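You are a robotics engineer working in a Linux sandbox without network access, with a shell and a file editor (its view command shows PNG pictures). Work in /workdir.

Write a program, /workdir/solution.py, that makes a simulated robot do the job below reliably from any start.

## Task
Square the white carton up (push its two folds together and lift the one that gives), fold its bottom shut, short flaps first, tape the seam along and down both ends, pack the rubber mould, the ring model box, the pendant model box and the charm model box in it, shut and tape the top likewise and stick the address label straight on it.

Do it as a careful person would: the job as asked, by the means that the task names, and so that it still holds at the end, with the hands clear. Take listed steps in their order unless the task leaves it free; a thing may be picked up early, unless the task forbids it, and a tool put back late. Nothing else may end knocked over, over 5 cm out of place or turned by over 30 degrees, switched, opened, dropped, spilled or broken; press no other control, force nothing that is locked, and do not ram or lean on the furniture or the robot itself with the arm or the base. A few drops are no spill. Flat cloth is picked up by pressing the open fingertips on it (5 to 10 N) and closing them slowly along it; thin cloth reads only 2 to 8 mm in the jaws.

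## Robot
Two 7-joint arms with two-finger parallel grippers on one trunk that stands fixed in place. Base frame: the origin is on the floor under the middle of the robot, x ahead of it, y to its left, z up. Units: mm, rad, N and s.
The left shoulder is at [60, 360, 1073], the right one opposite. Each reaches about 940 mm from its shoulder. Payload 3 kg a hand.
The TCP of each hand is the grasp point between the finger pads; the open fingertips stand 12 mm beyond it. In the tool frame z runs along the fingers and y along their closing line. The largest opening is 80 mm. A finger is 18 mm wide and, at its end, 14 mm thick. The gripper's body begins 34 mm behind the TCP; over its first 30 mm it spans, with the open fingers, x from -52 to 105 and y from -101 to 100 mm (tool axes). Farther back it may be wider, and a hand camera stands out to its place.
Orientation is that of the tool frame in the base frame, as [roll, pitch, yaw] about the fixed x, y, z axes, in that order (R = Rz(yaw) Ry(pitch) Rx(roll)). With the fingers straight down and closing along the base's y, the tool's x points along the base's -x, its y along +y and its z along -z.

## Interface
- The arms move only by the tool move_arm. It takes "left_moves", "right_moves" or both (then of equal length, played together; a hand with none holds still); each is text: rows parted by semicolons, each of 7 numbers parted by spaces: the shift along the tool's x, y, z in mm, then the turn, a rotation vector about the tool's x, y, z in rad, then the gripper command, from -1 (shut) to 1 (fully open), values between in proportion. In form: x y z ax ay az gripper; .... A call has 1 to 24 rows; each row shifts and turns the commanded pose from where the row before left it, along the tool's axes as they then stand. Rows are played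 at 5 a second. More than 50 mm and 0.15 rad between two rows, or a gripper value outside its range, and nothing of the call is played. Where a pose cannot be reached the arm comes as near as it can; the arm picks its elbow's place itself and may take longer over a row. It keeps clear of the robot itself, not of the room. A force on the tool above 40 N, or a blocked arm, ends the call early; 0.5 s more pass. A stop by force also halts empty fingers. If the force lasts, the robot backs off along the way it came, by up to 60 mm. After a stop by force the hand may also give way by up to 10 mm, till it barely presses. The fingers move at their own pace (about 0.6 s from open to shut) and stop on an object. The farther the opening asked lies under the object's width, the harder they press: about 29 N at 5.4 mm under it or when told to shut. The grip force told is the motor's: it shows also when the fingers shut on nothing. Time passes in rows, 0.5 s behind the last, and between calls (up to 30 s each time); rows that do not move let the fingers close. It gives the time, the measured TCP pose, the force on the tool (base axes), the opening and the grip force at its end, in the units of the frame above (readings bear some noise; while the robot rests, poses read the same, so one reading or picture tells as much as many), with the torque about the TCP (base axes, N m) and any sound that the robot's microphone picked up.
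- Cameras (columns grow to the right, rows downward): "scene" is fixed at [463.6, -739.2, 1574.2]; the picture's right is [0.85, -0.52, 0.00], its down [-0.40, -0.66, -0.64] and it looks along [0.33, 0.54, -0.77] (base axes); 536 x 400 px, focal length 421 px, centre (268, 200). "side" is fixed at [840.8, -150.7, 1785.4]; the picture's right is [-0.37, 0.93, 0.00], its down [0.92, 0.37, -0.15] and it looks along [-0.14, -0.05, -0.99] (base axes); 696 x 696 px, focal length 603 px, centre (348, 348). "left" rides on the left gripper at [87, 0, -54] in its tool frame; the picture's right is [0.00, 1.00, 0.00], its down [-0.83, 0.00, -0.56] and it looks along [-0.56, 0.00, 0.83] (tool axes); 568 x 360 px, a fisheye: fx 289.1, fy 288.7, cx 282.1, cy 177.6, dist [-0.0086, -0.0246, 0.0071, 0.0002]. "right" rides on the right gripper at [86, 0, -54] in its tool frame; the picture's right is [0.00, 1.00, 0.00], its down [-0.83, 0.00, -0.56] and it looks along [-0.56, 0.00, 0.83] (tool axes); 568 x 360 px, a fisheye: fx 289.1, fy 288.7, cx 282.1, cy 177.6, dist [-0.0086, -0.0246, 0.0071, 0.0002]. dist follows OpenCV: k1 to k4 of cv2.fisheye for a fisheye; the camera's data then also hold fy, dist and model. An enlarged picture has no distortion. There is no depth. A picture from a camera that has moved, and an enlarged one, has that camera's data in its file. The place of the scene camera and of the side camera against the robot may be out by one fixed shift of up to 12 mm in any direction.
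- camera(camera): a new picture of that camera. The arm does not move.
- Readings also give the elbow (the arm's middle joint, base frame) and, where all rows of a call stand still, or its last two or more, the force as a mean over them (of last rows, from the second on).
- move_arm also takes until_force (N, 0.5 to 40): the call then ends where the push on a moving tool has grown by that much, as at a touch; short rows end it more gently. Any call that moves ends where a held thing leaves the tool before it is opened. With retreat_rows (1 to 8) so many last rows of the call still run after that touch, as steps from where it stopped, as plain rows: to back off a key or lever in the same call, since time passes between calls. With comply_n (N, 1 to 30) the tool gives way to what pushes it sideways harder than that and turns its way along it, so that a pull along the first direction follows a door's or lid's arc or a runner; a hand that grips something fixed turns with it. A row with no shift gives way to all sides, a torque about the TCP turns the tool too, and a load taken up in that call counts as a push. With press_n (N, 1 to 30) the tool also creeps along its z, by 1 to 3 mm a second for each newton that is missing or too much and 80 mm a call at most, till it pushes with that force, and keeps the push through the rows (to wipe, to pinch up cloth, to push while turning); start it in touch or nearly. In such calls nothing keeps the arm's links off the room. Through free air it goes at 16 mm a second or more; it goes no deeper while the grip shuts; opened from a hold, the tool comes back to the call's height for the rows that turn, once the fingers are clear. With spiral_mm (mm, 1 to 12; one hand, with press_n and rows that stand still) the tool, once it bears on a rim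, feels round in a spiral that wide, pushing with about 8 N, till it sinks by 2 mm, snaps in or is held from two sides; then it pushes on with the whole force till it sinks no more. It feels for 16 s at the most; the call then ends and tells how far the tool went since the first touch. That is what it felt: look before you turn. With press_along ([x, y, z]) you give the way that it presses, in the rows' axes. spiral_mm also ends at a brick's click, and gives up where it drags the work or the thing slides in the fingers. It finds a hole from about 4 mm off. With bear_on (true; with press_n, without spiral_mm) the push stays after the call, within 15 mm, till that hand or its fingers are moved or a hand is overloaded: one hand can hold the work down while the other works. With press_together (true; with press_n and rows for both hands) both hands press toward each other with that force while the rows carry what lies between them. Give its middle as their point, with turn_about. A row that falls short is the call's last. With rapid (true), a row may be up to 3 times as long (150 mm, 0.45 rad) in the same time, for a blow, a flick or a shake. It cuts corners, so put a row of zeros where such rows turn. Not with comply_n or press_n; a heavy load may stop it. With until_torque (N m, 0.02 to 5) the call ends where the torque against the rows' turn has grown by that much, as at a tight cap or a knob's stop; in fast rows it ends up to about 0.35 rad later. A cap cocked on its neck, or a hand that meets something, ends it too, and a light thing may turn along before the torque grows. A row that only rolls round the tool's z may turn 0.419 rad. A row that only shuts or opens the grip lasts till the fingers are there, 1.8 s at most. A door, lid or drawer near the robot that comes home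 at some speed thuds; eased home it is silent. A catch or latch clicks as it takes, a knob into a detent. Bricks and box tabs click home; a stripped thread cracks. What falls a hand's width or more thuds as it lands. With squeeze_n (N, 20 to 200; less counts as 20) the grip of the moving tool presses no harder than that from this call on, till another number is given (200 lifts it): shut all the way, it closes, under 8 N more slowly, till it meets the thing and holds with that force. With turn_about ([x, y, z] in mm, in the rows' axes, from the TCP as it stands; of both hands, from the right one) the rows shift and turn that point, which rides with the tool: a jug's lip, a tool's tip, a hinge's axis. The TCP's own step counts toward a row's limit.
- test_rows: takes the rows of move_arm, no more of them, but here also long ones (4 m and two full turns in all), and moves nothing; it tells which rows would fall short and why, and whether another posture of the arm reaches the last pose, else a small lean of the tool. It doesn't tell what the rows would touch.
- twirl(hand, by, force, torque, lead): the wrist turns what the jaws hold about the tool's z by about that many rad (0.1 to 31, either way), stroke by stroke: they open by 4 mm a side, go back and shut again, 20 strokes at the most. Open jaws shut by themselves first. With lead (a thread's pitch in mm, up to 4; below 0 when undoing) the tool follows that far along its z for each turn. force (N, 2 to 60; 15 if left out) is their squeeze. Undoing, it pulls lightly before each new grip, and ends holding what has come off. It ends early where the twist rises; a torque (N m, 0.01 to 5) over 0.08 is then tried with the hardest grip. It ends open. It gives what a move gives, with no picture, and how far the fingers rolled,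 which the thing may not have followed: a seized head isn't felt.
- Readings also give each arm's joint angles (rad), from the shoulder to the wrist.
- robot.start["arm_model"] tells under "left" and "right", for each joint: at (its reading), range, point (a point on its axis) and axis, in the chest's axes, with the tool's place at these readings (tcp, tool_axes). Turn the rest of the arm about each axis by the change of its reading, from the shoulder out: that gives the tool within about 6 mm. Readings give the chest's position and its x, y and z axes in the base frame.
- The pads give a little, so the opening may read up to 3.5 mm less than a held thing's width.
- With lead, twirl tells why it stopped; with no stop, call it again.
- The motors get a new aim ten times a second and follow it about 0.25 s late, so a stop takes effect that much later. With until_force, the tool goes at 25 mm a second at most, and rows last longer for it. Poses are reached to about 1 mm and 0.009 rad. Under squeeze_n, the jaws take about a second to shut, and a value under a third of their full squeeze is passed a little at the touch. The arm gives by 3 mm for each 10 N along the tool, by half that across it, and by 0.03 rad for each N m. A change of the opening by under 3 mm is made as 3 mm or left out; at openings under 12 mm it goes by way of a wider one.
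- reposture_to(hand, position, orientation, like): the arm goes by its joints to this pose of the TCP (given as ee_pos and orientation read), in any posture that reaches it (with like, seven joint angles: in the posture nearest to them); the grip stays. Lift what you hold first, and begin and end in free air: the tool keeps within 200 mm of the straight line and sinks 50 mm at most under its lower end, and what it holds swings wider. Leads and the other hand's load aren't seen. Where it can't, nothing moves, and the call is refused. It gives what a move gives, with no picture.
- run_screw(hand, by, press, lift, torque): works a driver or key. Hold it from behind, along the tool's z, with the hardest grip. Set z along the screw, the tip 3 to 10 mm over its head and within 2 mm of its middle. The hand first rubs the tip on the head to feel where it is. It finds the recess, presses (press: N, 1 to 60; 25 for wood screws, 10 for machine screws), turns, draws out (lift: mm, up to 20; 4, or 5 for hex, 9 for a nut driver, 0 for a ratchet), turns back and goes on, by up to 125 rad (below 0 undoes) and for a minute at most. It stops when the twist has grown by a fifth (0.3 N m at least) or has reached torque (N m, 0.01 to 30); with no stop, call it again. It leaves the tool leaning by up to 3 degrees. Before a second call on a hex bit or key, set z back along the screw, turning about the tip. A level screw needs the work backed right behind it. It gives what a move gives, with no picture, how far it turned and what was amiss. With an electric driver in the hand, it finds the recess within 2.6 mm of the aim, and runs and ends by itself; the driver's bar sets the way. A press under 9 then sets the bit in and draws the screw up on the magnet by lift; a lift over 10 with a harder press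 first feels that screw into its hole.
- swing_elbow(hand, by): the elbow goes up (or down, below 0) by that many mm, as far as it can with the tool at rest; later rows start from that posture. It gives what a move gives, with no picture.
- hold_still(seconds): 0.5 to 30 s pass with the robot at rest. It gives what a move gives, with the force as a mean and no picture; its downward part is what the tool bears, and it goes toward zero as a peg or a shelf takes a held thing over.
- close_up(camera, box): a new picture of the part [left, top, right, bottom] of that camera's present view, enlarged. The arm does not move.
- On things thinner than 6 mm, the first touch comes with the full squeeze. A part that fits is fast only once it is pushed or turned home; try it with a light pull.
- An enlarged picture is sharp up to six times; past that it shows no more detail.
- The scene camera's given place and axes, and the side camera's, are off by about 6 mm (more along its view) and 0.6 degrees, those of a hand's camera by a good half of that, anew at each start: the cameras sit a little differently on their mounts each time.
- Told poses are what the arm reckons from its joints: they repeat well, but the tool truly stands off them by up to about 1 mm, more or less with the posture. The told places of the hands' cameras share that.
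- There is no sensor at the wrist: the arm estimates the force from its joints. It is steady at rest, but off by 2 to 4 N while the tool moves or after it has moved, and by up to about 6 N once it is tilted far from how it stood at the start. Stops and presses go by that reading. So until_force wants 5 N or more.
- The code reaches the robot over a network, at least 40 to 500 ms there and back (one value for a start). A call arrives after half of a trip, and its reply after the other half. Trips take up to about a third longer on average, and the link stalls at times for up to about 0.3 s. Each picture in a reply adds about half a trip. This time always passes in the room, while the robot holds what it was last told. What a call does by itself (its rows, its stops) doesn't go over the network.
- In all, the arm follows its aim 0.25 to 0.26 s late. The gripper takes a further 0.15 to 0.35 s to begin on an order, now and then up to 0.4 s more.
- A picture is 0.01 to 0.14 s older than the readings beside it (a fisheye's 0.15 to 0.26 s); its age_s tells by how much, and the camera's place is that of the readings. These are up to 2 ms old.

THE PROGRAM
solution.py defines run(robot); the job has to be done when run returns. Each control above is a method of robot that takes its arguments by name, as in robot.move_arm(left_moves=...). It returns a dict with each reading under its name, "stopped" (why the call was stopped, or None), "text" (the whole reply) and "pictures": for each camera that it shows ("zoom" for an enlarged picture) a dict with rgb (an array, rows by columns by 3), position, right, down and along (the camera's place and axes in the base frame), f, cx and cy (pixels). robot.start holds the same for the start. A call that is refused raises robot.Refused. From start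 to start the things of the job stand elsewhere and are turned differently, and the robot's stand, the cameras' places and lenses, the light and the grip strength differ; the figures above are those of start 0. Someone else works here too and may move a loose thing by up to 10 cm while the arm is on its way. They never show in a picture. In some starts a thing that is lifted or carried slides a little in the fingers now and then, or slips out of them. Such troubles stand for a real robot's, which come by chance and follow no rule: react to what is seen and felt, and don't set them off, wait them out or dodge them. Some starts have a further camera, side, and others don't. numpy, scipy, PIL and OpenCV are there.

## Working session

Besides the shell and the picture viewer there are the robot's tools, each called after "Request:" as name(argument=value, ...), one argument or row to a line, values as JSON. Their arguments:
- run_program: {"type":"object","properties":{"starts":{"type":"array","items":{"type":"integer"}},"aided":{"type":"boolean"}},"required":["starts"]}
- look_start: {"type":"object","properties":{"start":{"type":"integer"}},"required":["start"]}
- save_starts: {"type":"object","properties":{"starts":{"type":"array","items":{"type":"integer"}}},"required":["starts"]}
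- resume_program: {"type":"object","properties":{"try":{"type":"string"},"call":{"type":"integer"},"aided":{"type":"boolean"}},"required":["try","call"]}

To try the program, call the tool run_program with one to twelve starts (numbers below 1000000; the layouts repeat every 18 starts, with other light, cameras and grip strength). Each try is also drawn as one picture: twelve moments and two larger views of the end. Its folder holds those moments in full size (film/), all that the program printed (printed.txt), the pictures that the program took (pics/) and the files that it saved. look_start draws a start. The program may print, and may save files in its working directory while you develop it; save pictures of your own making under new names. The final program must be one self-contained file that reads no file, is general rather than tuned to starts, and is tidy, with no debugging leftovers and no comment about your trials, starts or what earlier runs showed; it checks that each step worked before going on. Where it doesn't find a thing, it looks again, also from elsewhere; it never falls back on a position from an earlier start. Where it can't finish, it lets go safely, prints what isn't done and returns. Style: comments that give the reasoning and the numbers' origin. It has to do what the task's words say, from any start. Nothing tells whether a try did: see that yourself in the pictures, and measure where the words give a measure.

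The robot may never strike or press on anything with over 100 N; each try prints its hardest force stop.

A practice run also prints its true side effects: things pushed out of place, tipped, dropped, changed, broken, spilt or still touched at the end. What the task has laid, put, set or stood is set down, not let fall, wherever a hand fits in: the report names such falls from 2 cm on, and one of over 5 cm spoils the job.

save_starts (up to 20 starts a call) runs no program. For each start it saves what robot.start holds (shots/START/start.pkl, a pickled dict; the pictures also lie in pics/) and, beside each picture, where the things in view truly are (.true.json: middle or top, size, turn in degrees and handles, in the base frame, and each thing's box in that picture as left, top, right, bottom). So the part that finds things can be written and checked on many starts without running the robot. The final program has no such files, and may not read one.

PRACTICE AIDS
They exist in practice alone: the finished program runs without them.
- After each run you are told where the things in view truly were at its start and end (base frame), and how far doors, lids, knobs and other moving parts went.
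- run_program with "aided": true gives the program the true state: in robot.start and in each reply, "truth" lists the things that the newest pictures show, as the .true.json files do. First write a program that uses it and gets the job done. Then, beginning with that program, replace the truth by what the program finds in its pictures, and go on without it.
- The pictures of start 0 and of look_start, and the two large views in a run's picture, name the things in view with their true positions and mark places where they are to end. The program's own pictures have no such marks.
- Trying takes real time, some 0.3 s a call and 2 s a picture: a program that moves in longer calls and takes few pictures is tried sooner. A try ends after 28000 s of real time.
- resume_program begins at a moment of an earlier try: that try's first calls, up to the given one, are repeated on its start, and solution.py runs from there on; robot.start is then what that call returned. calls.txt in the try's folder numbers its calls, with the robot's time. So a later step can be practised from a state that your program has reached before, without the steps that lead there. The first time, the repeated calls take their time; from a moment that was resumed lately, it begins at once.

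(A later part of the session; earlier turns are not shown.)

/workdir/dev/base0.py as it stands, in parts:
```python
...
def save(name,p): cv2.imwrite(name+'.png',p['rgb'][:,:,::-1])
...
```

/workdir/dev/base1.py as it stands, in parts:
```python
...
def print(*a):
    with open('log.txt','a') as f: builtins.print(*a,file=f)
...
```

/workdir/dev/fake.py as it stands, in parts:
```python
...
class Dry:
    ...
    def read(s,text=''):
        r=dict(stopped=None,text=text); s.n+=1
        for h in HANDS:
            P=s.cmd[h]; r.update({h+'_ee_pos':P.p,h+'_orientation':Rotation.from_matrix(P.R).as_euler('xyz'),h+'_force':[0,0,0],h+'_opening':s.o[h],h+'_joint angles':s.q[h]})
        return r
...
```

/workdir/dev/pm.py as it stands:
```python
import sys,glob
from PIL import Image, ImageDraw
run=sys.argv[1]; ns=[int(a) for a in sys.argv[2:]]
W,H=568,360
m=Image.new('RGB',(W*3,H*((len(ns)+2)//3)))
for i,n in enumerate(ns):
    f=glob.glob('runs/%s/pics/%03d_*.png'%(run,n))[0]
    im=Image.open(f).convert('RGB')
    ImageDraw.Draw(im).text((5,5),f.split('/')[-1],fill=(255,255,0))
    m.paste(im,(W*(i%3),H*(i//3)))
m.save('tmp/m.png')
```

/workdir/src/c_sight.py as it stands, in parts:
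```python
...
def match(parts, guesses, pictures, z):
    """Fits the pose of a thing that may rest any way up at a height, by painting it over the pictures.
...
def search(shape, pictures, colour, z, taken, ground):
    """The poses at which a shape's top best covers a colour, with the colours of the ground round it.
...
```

```bash
cd /workdir && for s in 138 120; do echo == $s; sed -n '/== 4/,$p' runs/121_start$s/log.txt | grep -E "^(draw|press|start_tape|bear|  TAPED|   heard|Trouble|  INHAND|  see (gun|carton)|       |  site|  \.(bear|grip))" | cut -c1-170 | head -75; done; ls runs/121_start138/*.png
```

```text
== 138
  see carton #246 [ 604.9 -157.   864.2] -20.9 moved 0.9 0.1 q95/1 sk89.3 [90. 37. 83. 45.] TRUE [ 604. -157.  864.] y-21.0 sk[88.7] Kb37 fb44 ft2 lb88 rb87 
  see gun #249 [ 701.9 -562.2  740.2] 6.4 moved 1.0 0.4 q95/1 
  site [ 565. -160.  864.] -8  140 59s
  see carton #277 [ 605.1 -157.   864.2] -20.8 moved 0.3 0.0 q93/1 sk88.8 [88. 37. 78. 45.] TRUE [ 604. -157.  864.] y-21.0 sk[88.7] Kb37 fb44 ft2 lb88 rb87 
  .bear<drag t=525 r p[ 605.8 -156.3  933.1] F[-1.9  0.7 13.2] o78.6
  .bear<drag t=526 r p[ 605.9 -156.1  931.5] F[-2.2  0.2 13.8] o78.6
  .bear<drag t=527 r p[ 605.9 -155.9  930.3] F[-2.7  0.6 14.1] o78.3
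  .bear<drag t=528 r p[ 606.  -156.3  929.2] F[-1.9  2.  14.6] o78.3
  .bear<drag t=528 r p[ 606.  -156.3  927.9] F[-0.8 -0.2 14.7] o78.0
  .bear<drag t=529 r p[ 605.9 -156.3  927. ] F[-0.9 -0.2 15.4] o78.0
  .bear<drag t=530 r p[ 606.  -156.2  926.5] F[-1.2 -0.1 17.9] o77.8
  see carton #289 [ 562.4 -158.6  864.2] -9.8 moved 3.0 1.8 q87/1 sk89.5 [99. 51. 75. 51.] TRUE [ 563.5 -159.2  864. ] y-10.0 sk[89.4] Kb50 Kt-1 fb51 ft2 lb87 rb87 
  .grip<pick t=537 r p[ 564.7 -160.6 1048.8] F[-0.8  1.3 -1.2] o59.7
  see gun #293 [ 702.4 -563.3  740.2] 5.9 moved 1.2 0.5 q94/1 
  .grip<pick t=547 r p[ 745.7 -559.9  765. ] F[-0.3  0.   1.4] o21.9
  INHAND gun [-1.  1. -1.]
  see carton #304 [ 563.9 -160.5  864.2] -9.9 moved 2.4 0.0 q95/1 sk89.3 [88. 48. 90. 51.] TRUE [ 563.5 -159.2  864. ] y-10.0 sk[89.4] Kb50 fb51 lb87 rb87 
draw aim [133.   0. -60.] dev [-3.1  3.5 -0.2] sw 11 F [ 1.   0.4 -1.9] o21.9 L [-0.  2. 13.]
       red tape gun [766.0, -193.0, 984.0] 157.0 92 [-141.8   50.1   -0.5]
       white carton [550.0, -235.0, 864.0] -10.0 90 
   heard rip
start_tape aim [83. -0. 13.] dev [ 2.8  1.5 -1.5] sw 22 F [ 5.2 -0.2 -5.8] o26.2 L [-1.  1. 13.]
   heard rip
draw aim [88. -0.  9.] dev [-5.4  2.   3.4] sw 21 F [2.7 1.5 2.2] o22.4 L [-0.  2. 12.]
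press_roller aim [88. -0.  8.] dev [-5.3  1.9  4.4] sw 21 F [3.1 1.2 3.2] o22.7 L [-0.  1. 13.]
   heard rip, rip
draw aim [40. -0.  8.] dev [-4.8  3.1  3.1] sw 16 F [4.1 0.9 2.6] o23.0 L [-1.  2. 12.]
  INHAND gun [ 5. -1.  2.]
  see carton #321 [ 697.2 -185.4  864.2] -9.7 moved 4.7 0.2 q85/1 sk88.9 [90. 90. 90. 90.] TRUE [ 698.  -182.5  864. ] yNone sk[89.4] Kb90 fb90 lb90 
  .bear<draw_tape t=597 l p[ 687.4 -119.9  929.1] F[0.8 1.3 5.3] o69.7
  .bear<draw_tape t=598 l p[ 687.4 -119.9  929. ] F[-1.   0.7 10.7] o69.7
  .bear<draw_tape t=598 l p[ 687.4 -119.9  928.9] F[-1.6  1.3 14. ] o69.7
   heard rip, rip, rip
   heard rip
draw aim [-100.    2.    8.] dev [1.8 2.7 4.8] sw -16 F [ 4.5 -1.  12.5] o22.1 L [-1.  0. 14.]
       red tape gun [611.0, -170.0, 1076.0] -10.0 90 [-140.9   50.7    2.4]
       white carton [684.0, -259.0, 864.0] -10.0 90 
draw aim [-125.    2.  -10.] dev [-3.9  1.1 -0.2] sw -69 F [ 1.8 -0.3 -3.8] o22.1 L [-1. -0. 14.]
       red tape gun [459.0, -143.0, 1000.0] -11.0 90 [-139.4   50.6    2. ]
       white carton [684.0, -259.0, 864.0] -10.0 90 
bear aim [-123.    2.  -10.] dev [-2.7  1.3  0. ] sw -69 F [ 0.2 -0.4 -4.5] o22.1 L [-1. -0. 15.]
       red tape gun [462.0, -143.0, 1000.0] -11.0 90 [-140.    50.2    1.7]
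       white carton [684.0, -259.0, 864.0] -10.0 90 
bear aim [-121.    2.  -10.] dev [-3.2  1.  -0.5] sw -69 F [-0.3  0.  -4.4] o22.1 L [-2.  0. 15.]
       red tape gun [463.0, -144.0, 999.0] -11.0 90 [-140.    49.7    2.1]
       white carton [684.0, -259.0, 864.0] -10.0 90 
bear aim [-119.    2.  -10.] dev [-3.2  1.4  0.3] sw -69 F [-0.8  0.6 -4.9] o22.1 L [-1. -0. 14.]
       red tape gun [465.0, -144.0, 1000.0] -11.0 90 [-139.8   49.9    2.2]
       white carton [684.0, -259.0, 864.0] -10.0 90 
bear aim [-118.    2.  -10.] dev [-3.2  1.6 -0.1] sw -69 F [-0.6  0.1 -4.8] o22.1 L [-1. -0. 15.]
       red tape gun [467.0, -143.0, 1000.0] -11.0 90 [-139.8   50.4    1.2]
       white carton [684.0, -259.0, 864.0] -10.0 90 
bear aim [-116.    2.  -10.] dev [-4.6  1.9 -1.9] sw -69 F [-3.5  0.4 -4.7] o22.1 L [-2.  0. 15.]
       red tape gun [468.0, -144.0, 999.0] -11.0 90 [-139.5   50.6    1.6]
       white carton [684.0, -259.0, 864.0] -10.0 90 
bear aim [-116.    2.  -10.] dev [-4.9  1.9 -1.3] sw -69 F [-3.7  0.2 -4.4] o22.1 L [-1. -0. 14.]
       red tape gun [468.0, -144.0, 999.0] -11.0 90 [-139.4   50.3    1.5]
       white carton [684.0, -259.0, 864.0] -10.0 90 
bear aim [-115.    2.  -10.] dev [-4.6  2.5 -1.2] sw -69 F [-4.9 -0.1 -4.2] o22.1 L [-0. -1. 14.]
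       red tape gun [469.0, -144.0, 999.0] -11.0 90 [-139.4   50.     1.9]
       white carton [684.0, -259.0, 864.0] -10.0 90 
   heard rip
draw aim [-109.    2.  -58.] dev [-4.7  3.3 -1.7] sw -69 F [-2.9  0.4 -1.9] o23.2 L [-0. -0. 15.]
       red tape gun [475.0, -145.0, 947.0] -11.0 91 [-138.    46.5    2.5]
       white carton [685.0, -259.0, 864.0] -10.0 90 
draw aim [-110.    2.  -59.] dev [-1.3  2.5  0.9] sw -45 F [ 0.4 -0.1 -4.6] o23.5 L [-1.  1. 15.]
       red tape gun [524.0, -154.0, 986.0] -11.0 90 [-137.5   46.3    2. ]
       white carton [685.0, -259.0, 864.0] -10.0 90 
draw aim [-110.    2.  -59.] dev [-4.1  3.9 -0.3] sw -40 F [-2.2  0.  -4.3] o23.5 L [ 0. -0. 14.]
       red tape gun [531.0, -155.0, 990.0] -11.0 90 [-138.1   46.3    2.9]
       white carton [685.0, -259.0, 864.0] -10.0 90 
draw aim [-110.    2.  -59.] dev [-6.8  3.7  0. ] sw -37 F [-7.  -0.5 -2.2] o23.5 L [ 2.  0. 14.]
       red tape gun [537.0, -155.0, 993.0] -11.0 90 [-137.6   46.6    1.9]
       white carton [686.0, -259.0, 864.0] -10.0 90 
draw aim [-111.    2.  -59.] dev [-7.7  5.2  1.3] sw -34 F [-10.6  -1.5   4. ] o24.0 L [ 3.  1. 14.]
== 120
  .grip<pick t=420 r p[ 571.5 -254.5 1098.9] F[-1.1  0.1 -1.1] o59.5
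  see gun #247 [ 700.2 -564.3  739.9] 5.7 moved 1.3 0.3 q94/1 
  .grip<pick t=434 r p[ 744.7 -559.3  765.3] F[-1.4  0.7  0.2] o22.1
  INHAND gun [ 1.  0. -2.]
  see carton #259 [607.8 -84.5 863.9] -12.1 moved 0.3 0.3 q94/1 sk88.0 [85. 35. 82. 45.] TRUE [609.5 -82.5 864. ] y-12.0 sk[88.1] Kb38 fb45 lb88 rb88 
draw aim [133.   0. -60.] dev [-1.1  2.5 -0.6] sw 10 F [ 0.2  0.9 -6.3] o22.1 L [-1. -0. 14.]
       red tape gun [809.0, -125.0, 982.0] 155.0 92 [-139.9   49.9   -1.2]
       white carton [591.0, -157.0, 864.0] -12.0 90 
   heard rip
start_tape aim [83. -0. 13.] dev [ 5.5  1.6 -3.3] sw 21 F [ 4.7  0.8 -8. ] o26.2 L [-1. -2. 14.]
   heard rip
draw aim [88.  0.  9.] dev [-3.6  2.4  2.8] sw 21 F [ 0.7  1.8 -1.2] o23.0 L [-1. -2. 13.]
press_roller aim [87. -0.  7.] dev [-3.4  2.   3.7] sw 21 F [1.1 1.7 0.3] o23.0 L [-0. -2. 13.]
   heard rip, rip
draw aim [40. -0.  7.] dev [-3.3  1.6  2.1] sw 16 F [1.8 2.3 0.5] o23.4 L [-0. -1. 12.]
  INHAND gun [ 6. -3.  0.]
  see carton #275 [ 684.5 -100.8  863.9] -11.6 moved 1.6 0.5 q93/1 sk87.1 [90. 90. 90. 90.] TRUE [685.5 -98.5 864. ] yNone sk[88.1] Kb90 fb90 lb90 rb90 
  .bear<draw_tape t=480 l p[678.  -37.1 929.3] F[-0.4  1.7  6. ] o70.1
  .bear<draw_tape t=480 l p[678.  -37.3 929.2] F[-2.1  2.8 10.8] o70.1
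  .bear<draw_tape t=481 l p[677.9 -37.4 929.2] F[-2.6  3.1 12.5] o70.1
   heard rip, rip, rip
   heard rip
draw aim [-100.    0.    7.] dev [-1.6  4.6  5.2] sw -15 F [-0.8  3.5 13.6] o22.1 L [-1.  0. 12.]
       red tape gun [597.0, -80.0, 1075.0] -14.0 90 [-140.6   50.1    0.7]
draw aim [-125.    1.  -11.] dev [ 0.   1.  -0.8] sw -70 F [ 1.1  1.4 -6.8] o22.1 L [-2.  1. 12.]
       red tape gun [449.0, -50.0, 997.0] -13.0 90 [-141.4   49.1    0.6]
bear aim [-122.    1.  -11.] dev [-0.   1.8 -0.7] sw -70 F [ 0.3  1.4 -7.1] o22.1 L [-3.  2. 12.]
       red tape gun [451.0, -51.0, 997.0] -13.0 90 [-141.6   49.2    1.5]
bear aim [-120.    1.  -11.] dev [-0.5  2.  -1.2] sw -70 F [-0.3  1.9 -6.2] o22.1 L [-3.  1. 12.]
       red tape gun [453.0, -51.0, 997.0] -13.0 90 [-141.5   49.8    1.3]
   heard rip
bear aim [-118.    0.  -11.] dev [-0.9  1.1 -1.7] sw -70 F [-1.2  1.8 -6.4] o22.1 L [-3.  2. 12.]
       red tape gun [455.0, -52.0, 997.0] -13.0 90 [-141.4   49.7    1. ]
bear aim [-117.    0.  -11.] dev [-1.7  1.3 -1.9] sw -70 F [-3.1  1.9 -6. ] o22.1 L [-2.  1. 11.]
       red tape gun [456.0, -52.0, 997.0] -13.0 90 [-141.4   49.4    1.1]
bear aim [-116.    0.  -11.] dev [-2.2  1.5 -3. ] sw -69 F [-3.4  2.4 -5.6] o22.1 L [-1.  1. 11.]
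       red tape gun [457.0, -52.0, 996.0] -13.0 90 [-141.1   49.5    1.2]
bear aim [-115.    0.  -11.] dev [-2.5  1.4 -2.7] sw -69 F [-4.1  2.4 -6. ] o22.4 L [-1.  1. 11.]
       red tape gun [458.0, -53.0, 996.0] -13.0 90 [-140.5   49.1    1.5]
bear aim [-114.    0.  -11.] dev [-2.5  1.5 -3.5] sw -69 F [-3.7  1.9 -6.3] o22.4 L [-1.  0. 11.]
       red tape gun [458.0, -52.0, 995.0] -13.0 90 [-141.2   48.7    0.8]
bear aim [-114.    0.  -11.] dev [-2.3  1.1 -3.2] sw -69 F [-4.1  1.7 -6.3] o22.4 L [-1.  1. 11.]
       red tape gun [459.0, -53.0, 995.0] -13.0 90 [-140.9   48.4    1. ]
   heard rip
bear aim [-113.    0.  -11.] dev [-2.5  1.5 -2.9] sw -69 F [-4.2  1.8 -6.1] o22.7 L [-1.  1. 11.]
       red tape gun [460.0, -53.0, 995.0] -14.0 90 [-140.2   48.4    1.4]
bear aim [-112.    0.  -11.] dev [-3.1  1.5 -2.9] sw -69 F [-4.2  1.6 -5.9] o22.7 L [-1.  1. 11.]
       red tape gun [460.0, -53.0, 995.0] -14.0 90 [-140.2   48.4    1.4]
bear aim [-112.    0.  -11.] dev [-2.1  1.3 -3.1] sw -69 F [-3.1  2.2 -6.2] o23.0 L [-0. -0. 10.]
       red tape gun [461.0, -53.0, 994.0] -14.0 90 [-140.5   47.4    1. ]
bear aim [-111.    0.  -11.] dev [-2.4  1.8 -3. ] sw -69 F [-2.6  2.4 -6.4] o23.0 L [-0. -0. 10.]
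       red tape gun [462.0, -54.0, 994.0] -14.0 90 [-139.9   47.4    2.1]
bear aim [-110.    0.  -11.] dev [-2.6  1.5 -3.2] sw -69 F [-3.   2.  -6.3] o23.0 L [-0. -0. 10.]
       red tape gun [463.0, -54.0, 993.0] -14.0 90 [-139.6   46.6    1.6]
bear aim [-109.    0.  -11.] dev [-3.2  1.7 -3.1] sw -69 F [-3.1  2.5 -6.7] o23.0 L [-0. -0. 10.]
       red tape gun [463.0, -54.0, 993.0] -14.0 90 [-140.    46.5    1.8]
bear aim [-108.    0.  -11.] dev [-2.4  2.2 -3.6] sw -69 F [-3.4  1.6 -7.2] o23.7 L [-0. -1. 10.]
       red tape gun [465.0, -54.0, 992.0] -14.0 90 [-139.5   46.2    1.4]
bear aim [-107.    0.  -11.] dev [-2.9  1.9 -3.6] sw -69 F [-3.7  1.9 -7.2] o23.7 L [-1.  0. 10.]
       red tape gun [465.0, -55.0, 992.0] -14.0 90 [-139.8   45.9    2.1]
bear aim [-106.    0.  -11.] dev [-2.   2.3 -3. ] sw -69 F [-3.1  1.7 -8.6] o24.0 L [-1. -0. 11.]
       red tape gun [467.0, -55.0, 992.0] -14.0 91 [-139.2   45.7    2.1]
bear aim [-105.    0.  -11.] dev [-2.8  1.7 -3.8] sw -69 F [-3.3  1.4 -8.2] o24.0 L [-0. -0. 10.]
       red tape gun [467.0, -55.0, 991.0] -14.0 90 [-139.4   45.1    1.9]
bear aim [-104.    0.  -11.] dev [-2.8  1.5 -3. ] sw -69 F [-3.8  1.3 -7.6] o24.3 L [-1.  0. 10.]
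       red tape gun [468.0, -56.0, 991.0] -14.0 91 [-138.9   44.5    2.1]
   heard rip
draw aim [-98.   0. -59.] dev [-2.4  2.5 -3.8] sw -69 F [-5.6  0.4 -5.7] o25.6 L [ 1. -1. 10.]
       red tape gun [475.0, -57.0, 939.0] -14.0 91 [-137.1   41.7    2.6]
draw aim [-100.    0.  -59.] dev [-4.   4.4 -1.2] sw -44 F [-8.   0.3 -3.8] o25.6 L [3. 0. 8.]
       red tape gun [518.0, -66.0, 980.0] -14.0 90 [-136.9   41.5    2.9]
draw aim [-100.    0.  -59.] dev [-6.1  5.4 -1.3] sw -40 F [-8.9  1.9 -2.7] o25.6 L [ 3.  1. 11.]
       red tape gun [525.0, -66.0, 985.0] -13.0 90 [-137.8   41.4    2.1]
draw aim [-100.    0.  -59.] dev [-6.   5.9  0.8] sw -37 F [-14.   -0.4   4.4] o26.2 L [ 3.  1. 11.]
       red tape gun [531.0, -67.0, 989.0] -14.0 90 [-137.6   40.2    2.4]
runs/121_start138/film.png
runs/121_start138/v01_c.png
runs/121_start138/v02_c.png
runs/121_start138/v03_c.png
runs/121_start138/v04_c.png
runs/121_start138/v05_c.png
runs/121_start138/v06_c.png
runs/121_start138/v07_c.png
runs/121_start138/v08_c.png
runs/121_start138/v09_c.png
runs/121_start138/v10_c.png
runs/121_start138/v11_c.png
runs/121_start138/v12_c.png
runs/121_start138/v13_c.png
runs/121_start138/v14_c.png
runs/121_start138/v15_c.png
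runs/121_start138/v16_c.png
runs/121_start138/v17_fail.png
runs/121_start138/v18_c.png
runs/121_start138/v19_c.png
runs/121_start138/v20_c.png
runs/121_start138/v21_c.png
runs/121_start138/v22_c.png
runs/121_start138/v23_c.png
runs/121_start138/v24_c.png
runs/121_start138/v25_c.png
runs/121_start138/v26_c.png
runs/121_start138/v27_c.png
runs/121_start138/v28_c.png
runs/121_start138/v29_c.png
runs/121_start138/v30_c.png
runs/121_start138/v31_c.png
runs/121_start138/v32_fail.png
```

```bash
cd /workdir && python3 dev/pm.py 120_start152 613 669 745 903 >/dev/null; cp tmp/m.png tmp/m1.png; python3 dev/pm.py 120_start151 448 979; python3 - <<'P'
from PIL import Image
a=Image.open('/workdir/tmp/m1.png'); b=Image.open('/workdir/tmp/m.png')
a.paste(b.crop((0,0,1136,360)),(568,360)); a.save('/workdir/tmp/m.png')
P
```

```text
(no output)
```

View /workdir/tmp/m.png

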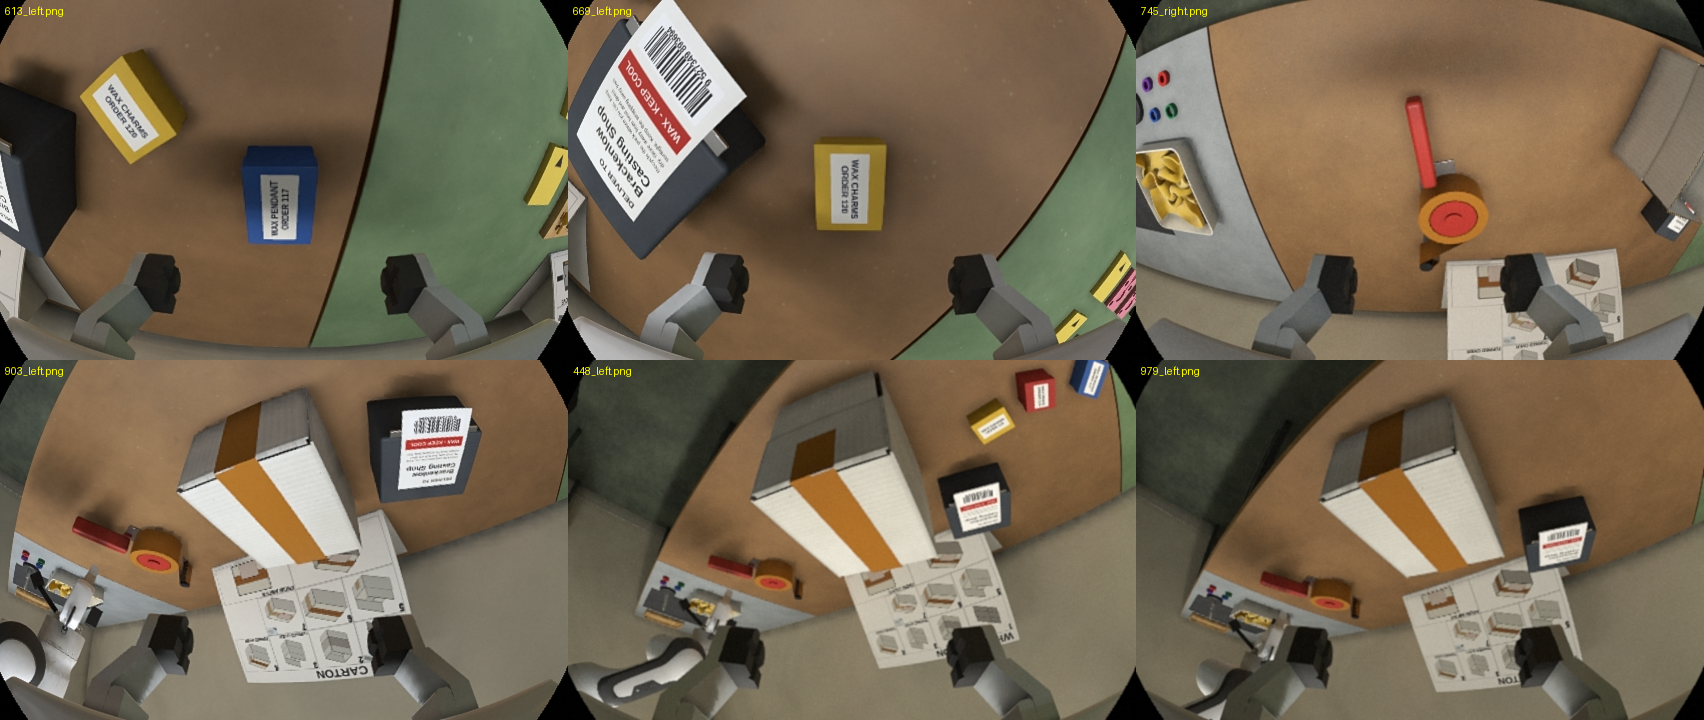

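```bash
cd /workdir && sed -n '/== 4/,$p' runs/121_start138/log.txt | grep -E "^(draw|press|start_tape|bear|  TAPED|   heard|Trouble|  INHAND|  see carton)" | cut -c1-150 | tail -n +30 | head -64; python3 - <<'P'
from PIL import Image, ImageDraw
import glob
fs=[glob.glob('/workdir/runs/121_start138/v%02d_*.png'%i)[0] for i in (1,2,9,10,11,13,14,15)]
m=Image.new('RGB',(420*4,420*2))
for i,f in enumerate(fs):
    im=Image.open(f).convert('RGB').resize((420,420)); ImageDraw.Draw(im).text((5,5),f[-10:],fill=(255,255,0)); m.paste(im,(420*(i%4),420*(i//4)))
m.save('/workdir/tmp/m.png')
P
```

```text
draw aim [-110.    2.  -59.] dev [-4.1  3.9 -0.3] sw -40 F [-2.2  0.  -4.3] o23.5 L [ 0. -0. 14.]
draw aim [-110.    2.  -59.] dev [-6.8  3.7  0. ] sw -37 F [-7.  -0.5 -2.2] o23.5 L [ 2.  0. 14.]
draw aim [-111.    2.  -59.] dev [-7.7  5.2  1.3] sw -34 F [-10.6  -1.5   4. ] o24.0 L [ 3.  1. 14.]
draw aim [-113.    2.  -59.] dev [-7.5  4.9  1. ] sw -32 F [-10.3  -0.8   4.3] o24.0 L [ 3. -0. 13.]
   heard snap
draw aim [-140.    2.   69.] dev [-0.5  1.8  0.6] sw -20 F [ 1.4  1.6 -5.6] o22.1 L [ 3.  0. 14.]
  see carton #407 [ 701.4 -184.5  864.2] -9.7 moved 4.3 0.0 q96/1 sk89.8 [90. 90. 90. 90.] TRUE [ 700. -183.  864.] y-10.0 sk[89.4] Kb90 fb90 lb90 rb9
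  TAPED #407 -1 False ###################............................
Trouble: the tape does not run along the seam and down both ends
  see carton #417 [ 700.5 -182.4  864.2] -10.1 moved 2.4 0.4 q98/1 sk89.6 [90. 90. 90. 90.] TRUE [ 700. -183.  864.] y-10.0 sk[89.4] Kb90 fb90 lb90 rb
  see carton #445 [ 701.  -182.7  864.2] -10.0 moved 0.6 0.1 q85/1 sk89.7 [90. 90. 90. 90.] TRUE [ 700. -183.  864.] y-10.0 sk[89.4] Kb90 fb90 lb90 rb
  see carton #454 [ 625.9 -140.4  864.2] -8.2 moved 1.0 0.2 q90/1 sk89.0 [90. 90. 90. 90.] TRUE [ 624.8 -141.   864. ] y-8.0 sk[89.4] Kb90 Kt2 fb90 lb
  INHAND gun [-0. -0. -4.]
  see carton #470 [ 626.  -142.3  864.2] -8.1 moved 1.9 0.2 q95/1 sk89.5 [90. 90. 90. 90.] TRUE [ 624.8 -141.   864. ] y-8.0 sk[89.4] Kb90 fb90 lb90 r
draw aim [133.   0. -60.] dev [-1.8  1.4  0. ] sw 10 F [ 1.4  0.6 -2.4] o21.9 L [-1.  2. 10.]
   heard rip
start_tape aim [83. -0. 13.] dev [ 3.7  0.6 -1.9] sw 22 F [ 5.3  1.2 -4.7] o26.2 L [-2.  2. 10.]
   heard rip
draw aim [88. -0.  9.] dev [-3.9  1.4  2.7] sw 21 F [3.2 2.4 2.1] o22.7 L [-1.  3. 10.]
press_roller aim [87. -0.  7.] dev [-4.5  0.6  3.8] sw 21 F [3.4 2.1 4.4] o22.7 L [-1.  2.  9.]
   heard rip, rip
draw aim [40. -0.  7.] dev [-3.9  0.8  3. ] sw 16 F [3.9 0.3 3.7] o23.2 L [-1.  2.  9.]
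  INHAND gun [ 4. -1. -0.]
  see carton #486 [ 700.7 -155.9  864.2] -7.8 moved 5.1 0.3 q87/1 sk88.1 [90. 90. 90. 90.] TRUE [ 701.8 -153.8  864. ] y-8.0 sk[89.4] Kb90 Kt1 fb90 lb
   heard rip, rip, rip
   heard rip
draw aim [-100.    3.    7.] dev [2.  0.1 4.8] sw -16 F [ 4.1 -0.3 12.7] o22.4 L [-1.  0. 14.]
draw aim [-125.    3.  -11.] dev [-1.6 -1.1  0.3] sw -70 F [ 2.3  0.7 -1.9] o22.1 L [-1. -1. 14.]
bear aim [-122.    3.  -11.] dev [-1.8 -0.7 -0.2] sw -70 F [ 1.3 -0.4 -3.3] o22.1 L [-0. -2. 14.]
bear aim [-120.    3.  -11.] dev [-2.5 -1.1 -0. ] sw -70 F [ 0.3 -0.1 -3.8] o22.1 L [-1. -1. 14.]
bear aim [-119.    3.  -11.] dev [-2.3 -1.1 -0.2] sw -70 F [-0.1 -0.  -3.5] o22.1 L [-1. -1. 14.]
bear aim [-117.    3.  -11.] dev [-3.  -0.7 -1.2] sw -69 F [-2.3 -0.2 -3.6] o22.1 L [-1. -1. 14.]
bear aim [-116.    3.  -11.] dev [-3.  -0.2 -0.8] sw -69 F [-4.  -0.5 -3. ] o22.1 L [ 0. -1. 14.]
draw aim [-110.    3.  -59.] dev [-3.5  0.7 -1.2] sw -69 F [-1.9  0.4 -1.5] o23.2 L [-0. -1. 15.]
draw aim [-112.    3.  -59.] dev [-0.3 -0.2  0.8] sw -45 F [-0.7  0.5 -3.9] o23.5 L [ 1. -1. 14.]
draw aim [-112.    3.  -59.] dev [-2.  -0.2  0.3] sw -41 F [-1.7  0.1 -3.7] o23.5 L [ 0. -1. 14.]
draw aim [-112.    3.  -59.] dev [-4.7  1.2  0.1] sw -37 F [-6.3 -0.8 -1.8] o23.5 L [ 2.  0. 14.]
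draw aim [-112.    3.  -59.] dev [-6.3  1.8  1.1] sw -34 F [-10.5  -1.6   3.7] o23.8 L [ 4. -1. 14.]
draw aim [-114.    3.  -59.] dev [-6.8  1.7  0.5] sw -32 F [-9.6 -0.3  3.2] o23.8 L [ 3. -0. 14.]
draw aim [-141.    3.   68.] dev [ 0.2 -0.6  0.7] sw -20 F [ 0.3 -0.5 -4.7] o22.4 L [ 2. -0. 15.]
   heard snap
  see carton #564 [ 704.9 -156.8  864.2] -7.8 moved 4.3 0.0 q94/1 sk89.7 [90. 90. 90. 90.] TRUE [ 703.5 -154.   864. ] y-8.0 sk[89.3] Kb90 fb90 lb90 r
  TAPED #564 -1 False ###################............................
Trouble: the tape does not run along the seam and down both ends
```

View /workdir/tmp/m.png

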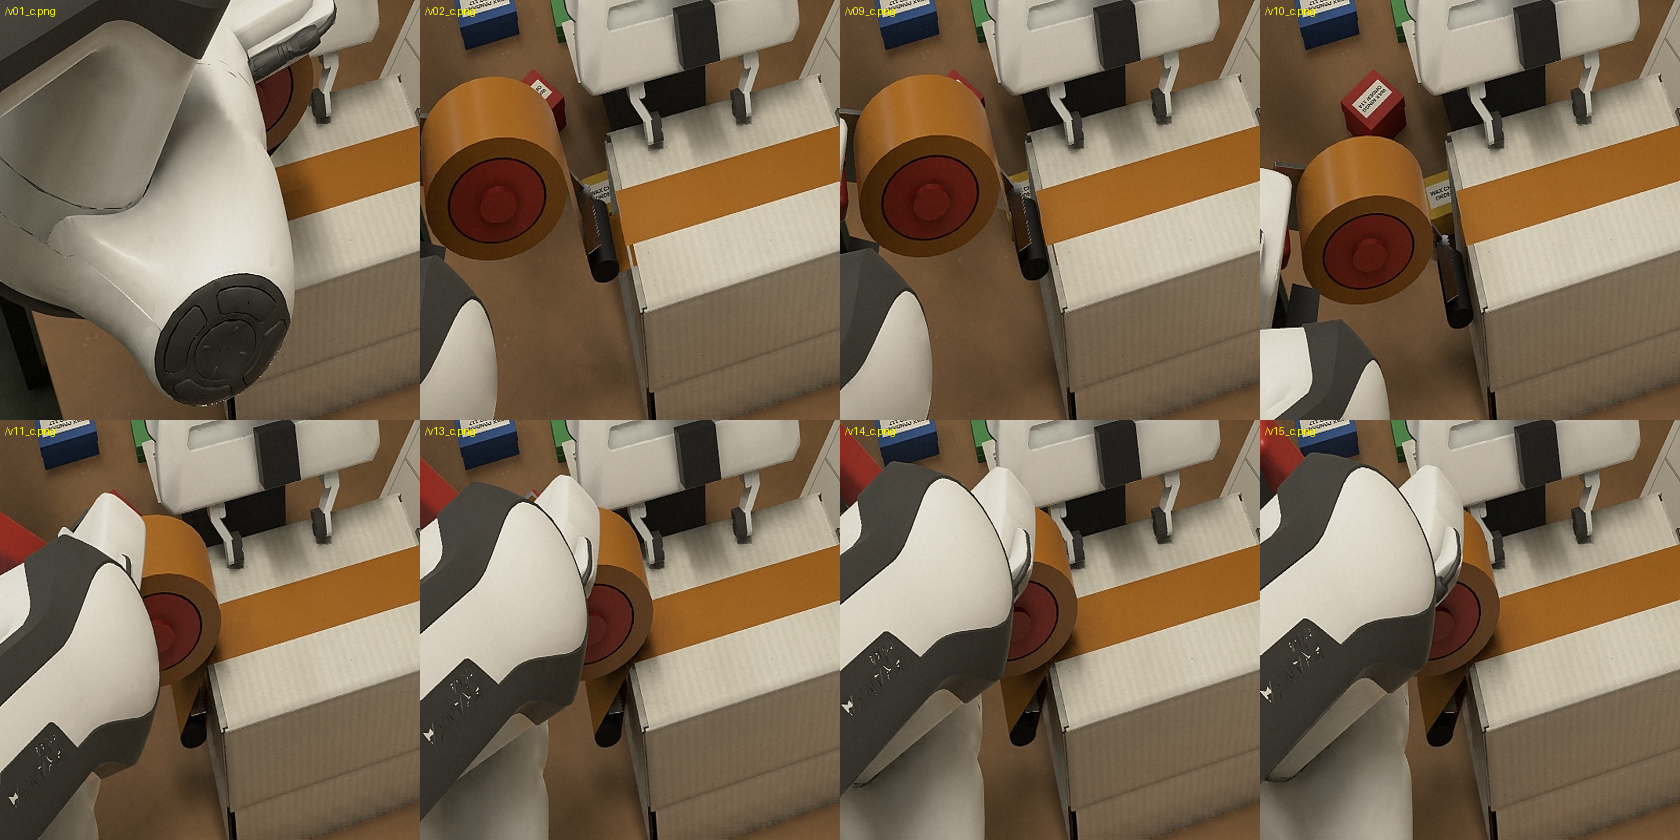

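```bash
cd /workdir && python3 - <<'P'
import glob,re
rows=[]
for f in sorted(glob.glob('runs/*/log.txt'),key=lambda f:int(f.split('/')[1].split('_')[0])):
    n=int(f.split('/')[1].split('_')[0])
    if n<95: continue
    L=open(f).read().splitlines()
    pat=re.compile(r'(\w+) aim \[(.*?)\] dev \[(.*?)\] sw (\S+) F \[(.*?)\] o(\S+)')
    cur=None
    for i,l in enumerate(L):
        m=pat.match(l)
        if m:
            a=[float(x) for x in m[2].split()]; F=[float(x) for x in m[5].split()]; o=float(m[6])
            if m[1]=='start_tape': far=(F[0],o)
            if m[1]=='draw' and a[0]<-115 and -16<a[2]<-5: cur=dict(run=f.split('/')[1],idle=F[0],x0=a[0],b=[],far=far)
            elif cur and m[1]=='bear': cur['b'].append((a[0],F[0],o))
            elif cur and m[1]=='draw' and a[2]<-50 and 'down' not in cur: cur['down']=(a[0],F[0],o)
        if 'TAPED' in l and ' -1 ' in l and cur and 'down' in cur:
            cur['len']=4+2*l.split()[-1].split('.')[0].count('#'); rows.append(cur); cur=None
for r in rows:
    b=r['b'][-1] if r['b'] else (0,0,0)
    print('%-14s far F%5.1f o%.1f | idle %4.1f n%2d x%5.0f F%5.1f o%.1f | down x%5.0f F%5.1f o%.1f | %d'%(r['run'],*r['far'],r['idle'],len(r['b']),*b,*r['down'],r['len']))
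P
```

```text
Traceback (most recent call last):
  File "<stdin>", line 14, in <module>
NameError: name 'far' is not defined
```

```bash
cd /workdir && cat > dev/wall.py <<'P'
import glob,re,sys
rows=[]
for f in sorted(glob.glob('runs/*/log.txt'),key=lambda f:int(f.split('/')[1].split('_')[0])):
    n=int(f.split('/')[1].split('_')[0])
    if n<int(sys.argv[1]): continue
    L=open(f).read().splitlines()
    pat=re.compile(r'(\w+) aim \[(.*?)\] dev \[(.*?)\] sw (\S+) F \[(.*?)\] o(\S+)')
    cur=None; far=(0,0)
    for i,l in enumerate(L):
        m=pat.match(l)
        if m:
            a=[float(x) for x in m[2].split()]; F=[float(x) for x in m[5].split()]; o=float(m[6])
            if m[1]=='start_tape': far=(F[0],o)
            if m[1]=='draw' and a[0]<-115 and -16<a[2]<-5: cur=dict(run=f.split('/')[1],idle=F[0],x0=a[0],b=[],far=far)
            elif cur and m[1]=='bear': cur['b'].append((a[0],F[0],o))
            elif cur and m[1]=='draw' and a[2]<-50 and 'down' not in cur: cur['down']=(a[0],F[0],o)
        if 'TAPED' in l and ' -1 ' in l and cur and 'down' in cur:
            cur['len']=4+2*l.split()[-1].split('.')[0].count('#'); rows.append(cur); cur=None
        elif 'TAPED' in l and ' 1 ' in l and rows: rows[-1].setdefault('flen',4+2*l.split()[-1].split('.')[0].count('#'))
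for r in rows:
    b=r['b'][-1] if r['b'] else (0,0,0)
    print('%-13s far F%4.1f o%.1f %3s| idle %4.1f n%2d x%4.0f F%5.1f o%.1f | down x%4.0f F%5.1f o%.1f | %d'%(r['run'],*r['far'],r.get('flen',''),r['idle'],len(r['b']),*b,*r['down'],r['len']))
P
python3 dev/wall.py 90 | tail -70
```

```text
097_start39   far F 8.0 o25.7  64| idle  1.1 n 7 x-116 F -5.6 o22.2 | down x-110 F -1.6 o23.2 | 62
097_start39   far F 8.7 o25.9  98| idle  1.9 n 5 x-120 F -4.9 o22.1 | down x-114 F -4.6 o23.2 | 98
097_start37   far F 7.2 o25.4  64| idle  0.6 n 6 x-117 F -5.4 o22.1 | down x-111 F -6.0 o22.6 | 62
097_start37   far F 6.2 o25.4  98| idle -0.2 n 5 x-119 F -6.1 o22.1 | down x-113 F -4.7 o22.6 | 98
097_start54   far F 6.2 o25.5  62| idle -2.6 n 6 x-120 F -8.9 o22.1 | down x-114 F -7.0 o22.9 | 62
097_start54   far F 4.4 o25.7  98| idle -2.0 n 6 x-117 F -7.6 o22.1 | down x-111 F -8.2 o22.6 | 98
097_start43   far F11.1 o24.8  62| idle  2.0 n 5 x-117 F -4.2 o21.8 | down x-111 F -6.3 o22.2 | 62
097_start43   far F11.0 o25.2  98| idle  2.6 n 6 x-119 F -4.0 o21.8 | down x-113 F -3.9 o22.2 | 98
097_start46   far F 6.9 o25.0  62| idle -1.0 n 3 x-121 F -7.3 o22.0 | down x-115 F -9.2 o22.1 | 60
097_start46   far F 5.8 o25.2  98| idle -1.9 n 5 x-119 F -7.8 o22.0 | down x-113 F-11.6 o22.2 | 98
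097_start40   far F10.7 o25.2  62| idle  1.1 n 4 x-121 F -5.4 o22.1 | down x-115 F -6.5 o22.1 | 62
097_start40   far F10.0 o25.2  98| idle  2.4 n 5 x-122 F -4.0 o22.1 | down x-116 F -6.3 o22.1 | 98
097_start44   far F 6.8 o24.8  62| idle -2.2 n 4 x-119 F -8.1 o22.0 | down x-113 F -8.9 o22.0 | 62
097_start44   far F 6.2 o25.0  98| idle -3.5 n 5 x-117 F -9.4 o22.0 | down x-111 F -9.3 o22.1 | 98
099_start35   far F 1.0 o25.7  62| idle -4.2 n 9 x-111 F -8.6 o22.5 | down x-105 F -8.9 o23.6 | 62
099_start35   far F 1.6 o25.7  98| idle -3.1 n 8 x-113 F -8.9 o23.2 | down x-107 F -7.5 o24.3 | 98
099_start32   far F 4.9 o25.7  62| idle  0.4 n 4 x-120 F -5.5 o22.1 | down x-114 F -6.4 o22.6 | 62
099_start32   far F 3.0 o25.5  98| idle -0.1 n 6 x-118 F -6.6 o22.1 | down x-112 F -7.5 o22.9 | 98
099_start64   far F 5.8 o24.7  64| idle -2.6 n 3 x-119 F -8.5 o22.1 | down x-113 F-11.8 o22.1 | 62
099_start64   far F 5.2 o25.0  98| idle -1.7 n 3 x-121 F -8.2 o22.1 | down x-115 F-11.2 o22.1 | 98
099_start38   far F 7.2 o25.6  62| idle  1.2 n 4 x-120 F -4.6 o22.1 | down x-114 F -7.5 o22.1 | 60
099_start38   far F 6.5 o25.3  98| idle  1.1 n 5 x-120 F -5.0 o22.1 | down x-114 F -7.4 o22.1 | 98
099_start57   far F 5.8 o25.0  64| idle -0.8 n 3 x-121 F -7.2 o22.0 | down x-115 F-10.8 o22.1 | 60
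099_start57   far F 7.5 o25.0  98| idle -0.3 n 6 x-117 F -7.4 o22.0 | down x-111 F -9.1 o22.2 | 98
099_start33   far F 7.9 o25.7  62| idle  2.4 n 3 x-124 F -3.7 o22.1 | down x-118 F -6.0 o22.4 | 62
099_start33   far F 6.4 o25.5  98| idle  0.4 n 3 x-122 F -6.3 o21.9 | down x-116 F -5.8 o22.4 | 98
099_start30   far F 0.9 o25.6  64| idle -4.0 n 7 x-116 F-10.4 o22.0 | down x-110 F-11.8 o22.7 | 62
099_start30   far F 1.3 o25.6  98| idle -4.6 n 5 x-119 F-11.2 o22.3 | down x-113 F-11.0 o23.0 | 98
099_start30   far F 0.4 o25.9  98| idle -4.3 n 6 x-119 F-11.0 o22.0 | down x-113 F -9.6 o23.0 | 98
099_start45   far F 5.8 o24.7  62| idle -1.9 n 4 x-120 F -8.1 o22.1 | down x-114 F-11.0 o22.1 | 62
099_start45   far F 2.8 o25.2  98| idle -5.0 n 4 x-120 F-11.1 o22.1 | down x-114 F-14.7 o22.1 | 98
102_start52   far F 4.9 o26.3  62| idle -0.6 n 3 x-121 F -6.4 o22.1 | down x-115 F -5.4 o23.0 | 62
102_start52   far F 4.8 o26.0  98| idle -0.2 n14 x-112 F -5.4 o23.2 | down x-106 F -3.9 o24.4 | 98
102_start47   far F 6.2 o25.1  62| idle -0.7 n 4 x-116 F -6.5 o22.0 | down x-110 F -9.8 o22.1 | 62
102_start47   far F 6.7 o24.9  98| idle -1.3 n 5 x-115 F -8.0 o22.0 | down x-109 F-10.2 o22.2 | 98
102_start72   far F 9.6 o25.7  62| idle  2.4 n 5 x-119 F -4.2 o22.1 | down x-113 F -5.4 o22.8 | 62
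102_start72   far F 9.0 o25.4  98| idle  3.9 n 2 x-122 F -3.5 o22.1 | down x-116 F -5.1 o22.4 | 98
102_start41   far F 9.5 o25.5  62| idle  2.8 n 6 x-120 F -4.0 o21.8 | down x-114 F -6.8 o22.2 | 62
102_start61   far F 8.6 o25.0  62| idle  0.3 n 6 x-117 F -6.2 o22.1 | down x-111 F-10.4 o22.1 | 62
102_start61   far F 7.6 o24.6  98| idle -2.8 n 5 x-112 F -9.8 o22.1 | down x-106 F-11.0 o22.1 | 98
102_start62   far F 4.7 o25.6  62| idle  0.6 n 4 x-119 F -5.2 o22.0 | down x-113 F -5.1 o22.8 | 62
102_start62   far F 6.0 o26.0  98| idle  1.7 n 5 x-117 F -4.2 o22.0 | down x-111 F -5.6 o23.2 | 98
102_start42   far F 9.1 o25.1  62| idle  2.4 n 9 x-113 F -3.6 o22.1 | down x-107 F -0.9 o22.3 | 62
102_start42   far F 7.4 o25.5  98| idle  2.1 n 5 x-120 F -3.9 o22.1 | down x-114 F -6.6 o22.5 | 98
102_start49   far F 4.7 o25.7    | idle -0.1 n 8 x-112 F -2.2 o22.1 | down x-106 F -5.3 o22.1 | 4
102_start49   far F 3.1 o25.7  62| idle -0.1 n 6 x-120 F -5.9 o22.1 | down x-114 F -5.7 o23.1 | 60
103_start49   far F 4.3 o25.7  98| idle  0.0 n 7 x-116 F -6.5 o22.1 | down x-110 F -5.2 o23.1 | 98
106_start53   far F 7.1 o25.0  62| idle -1.4 n 7 x-115 F -7.2 o21.9 | down x-109 F -7.9 o22.1 | 62
106_start55   far F 7.6 o25.0  62| idle -0.5 n 4 x-120 F -6.8 o22.1 | down x-114 F -9.6 o22.1 | 62
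106_start55   far F 7.5 o25.0  98| idle -2.1 n 4 x-120 F -8.0 o22.1 | down x-114 F -8.4 o22.1 | 98
106_start56   far F 8.7 o24.7  62| idle  1.0 n 5 x-110 F -4.7 o22.0 | down x-104 F -6.8 o22.0 | 60
106_start56   far F 8.0 o24.7  98| idle -1.4 n 5 x-115 F -7.0 o22.0 | down x-109 F-11.7 o22.0 | 98
106_start51   far F 8.9 o25.4  62| idle  1.9 n 5 x-118 F -4.1 o22.0 | down x-112 F -4.1 o22.0 | 62
106_start51   far F 8.5 o25.4  98| idle  4.3 n 6 x-118 F -2.6 o22.0 | down x-112 F -4.2 o22.3 | 98
106_start48   far F10.0 o25.7  64| idle  4.1 n 5 x-119 F -2.7 o22.0 | down x-113 F -4.3 o22.3 | 60
106_start58   far F 8.4 o26.3  62| idle  2.9 n 9 x-112 F -1.2 o23.3 | down x-106 F -1.8 o24.4 | 62
106_start58   far F 8.9 o26.3  98| idle  3.4 n 4 x-118 F -2.3 o22.2 | down x-112 F -2.9 o22.9 | 98
106_start60   far F11.8 o25.0  64| idle  4.4 n 4 x-121 F -1.6 o22.1 | down x-115 F -0.2 o22.1 | 60
106_start60   far F12.3 o25.2  98| idle  5.1 n 4 x-122 F -0.9 o22.1 | down x-116 F -2.4 o22.1 | 98
106_start50   far F 9.7 o25.2  62| idle  2.5 n 3 x-123 F -3.4 o22.1 | down x-117 F -1.7 o22.1 | 60
115_start138  far F 6.0 o26.2    | idle  1.4 n 8 x-109 F  0.5 o21.9 | down x-103 F -0.7 o21.9 | 4
115_start138  far F 5.0 o25.9    | idle  2.7 n 9 x-107 F -0.5 o21.9 | down x-101 F  0.7 o21.9 | 4
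115_start141  far F 2.4 o25.2  62| idle -1.0 n 5 x-112 F -6.7 o22.0 | down x-106 F -7.8 o22.0 | 62
117_start141  far F 6.0 o25.2  62| idle -1.0 n 4 x-118 F -6.9 o22.0 | down x-112 F -8.3 o22.6 | 62
121_start138  far F 5.2 o26.2    | idle  1.8 n 7 x-115 F -4.9 o22.1 | down x-109 F -2.9 o23.2 | 42
121_start138  far F 5.3 o26.2    | idle  2.3 n 5 x-116 F -4.0 o22.1 | down x-110 F -1.9 o23.2 | 42
121_start120  far F 4.7 o26.2  42| idle  1.1 n19 x-104 F -3.8 o24.3 | down x -98 F -5.6 o25.6 | 62
121_start120  far F 5.5 o26.2  42| idle  0.7 n12 x-103 F -3.2 o23.7 | down x -97 F -4.6 o25.0 | 62
```

```bash
cd /workdir && python3 - <<'P'
import glob,re
for f in sorted(glob.glob('runs/*/log.txt'),key=lambda f:int(f.split('/')[1].split('_')[0])):
    n=int(f.split('/')[1].split('_')[0])
    if n<102: continue
    L=[l for l in open(f).read().splitlines() if re.match(r'(draw|   heard|  \.draw_tape|  TAPED)',l)]
    o=[]
    for i,l in enumerate(L):
        if 'snap' in l:
            m=re.search(r'sw (\S+) F \[\s*(\S+)',L[i+1]); o.append(m[1]+'/'+m[2] if m else 'late')
    if o: print(f.split('/')[1],o,end='; ')
P
echo; grep -c "does not run" runs/1[01][0-9]_*/printed.txt runs/120*/printed.txt | grep -v ":0"
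```

```text
102_start52 ['-20/-1.8', 'late', '-69/-3.9', '-20/0.5']; 102_start47 ['-40/-6.4', 'late', '-68/-10.2', '-44/-2.1']; 102_start72 ['-20/2.5', 'late', '-69/-5.1', '-20/3.2']; 102_start41 ['-44/-2.1']; 102_start61 ['-40/-4.7', '20/1.1', '-69/-11.', '-44/-6.4']; 102_start62 ['-20/-1.', 'late', '-69/-5.6', '-20/0.9']; 102_start42 ['-40/-1.8', 'late', '-69/-6.6', '-45/-1.']; 
runs/108_start112/printed.txt:1
runs/108_start113/printed.txt:4
runs/113_start131/printed.txt:1
runs/114_start138/printed.txt:10
runs/120_start138/printed.txt:6
  File "<stdin>", line 9, in <module>
IndexError: list index out of range
```

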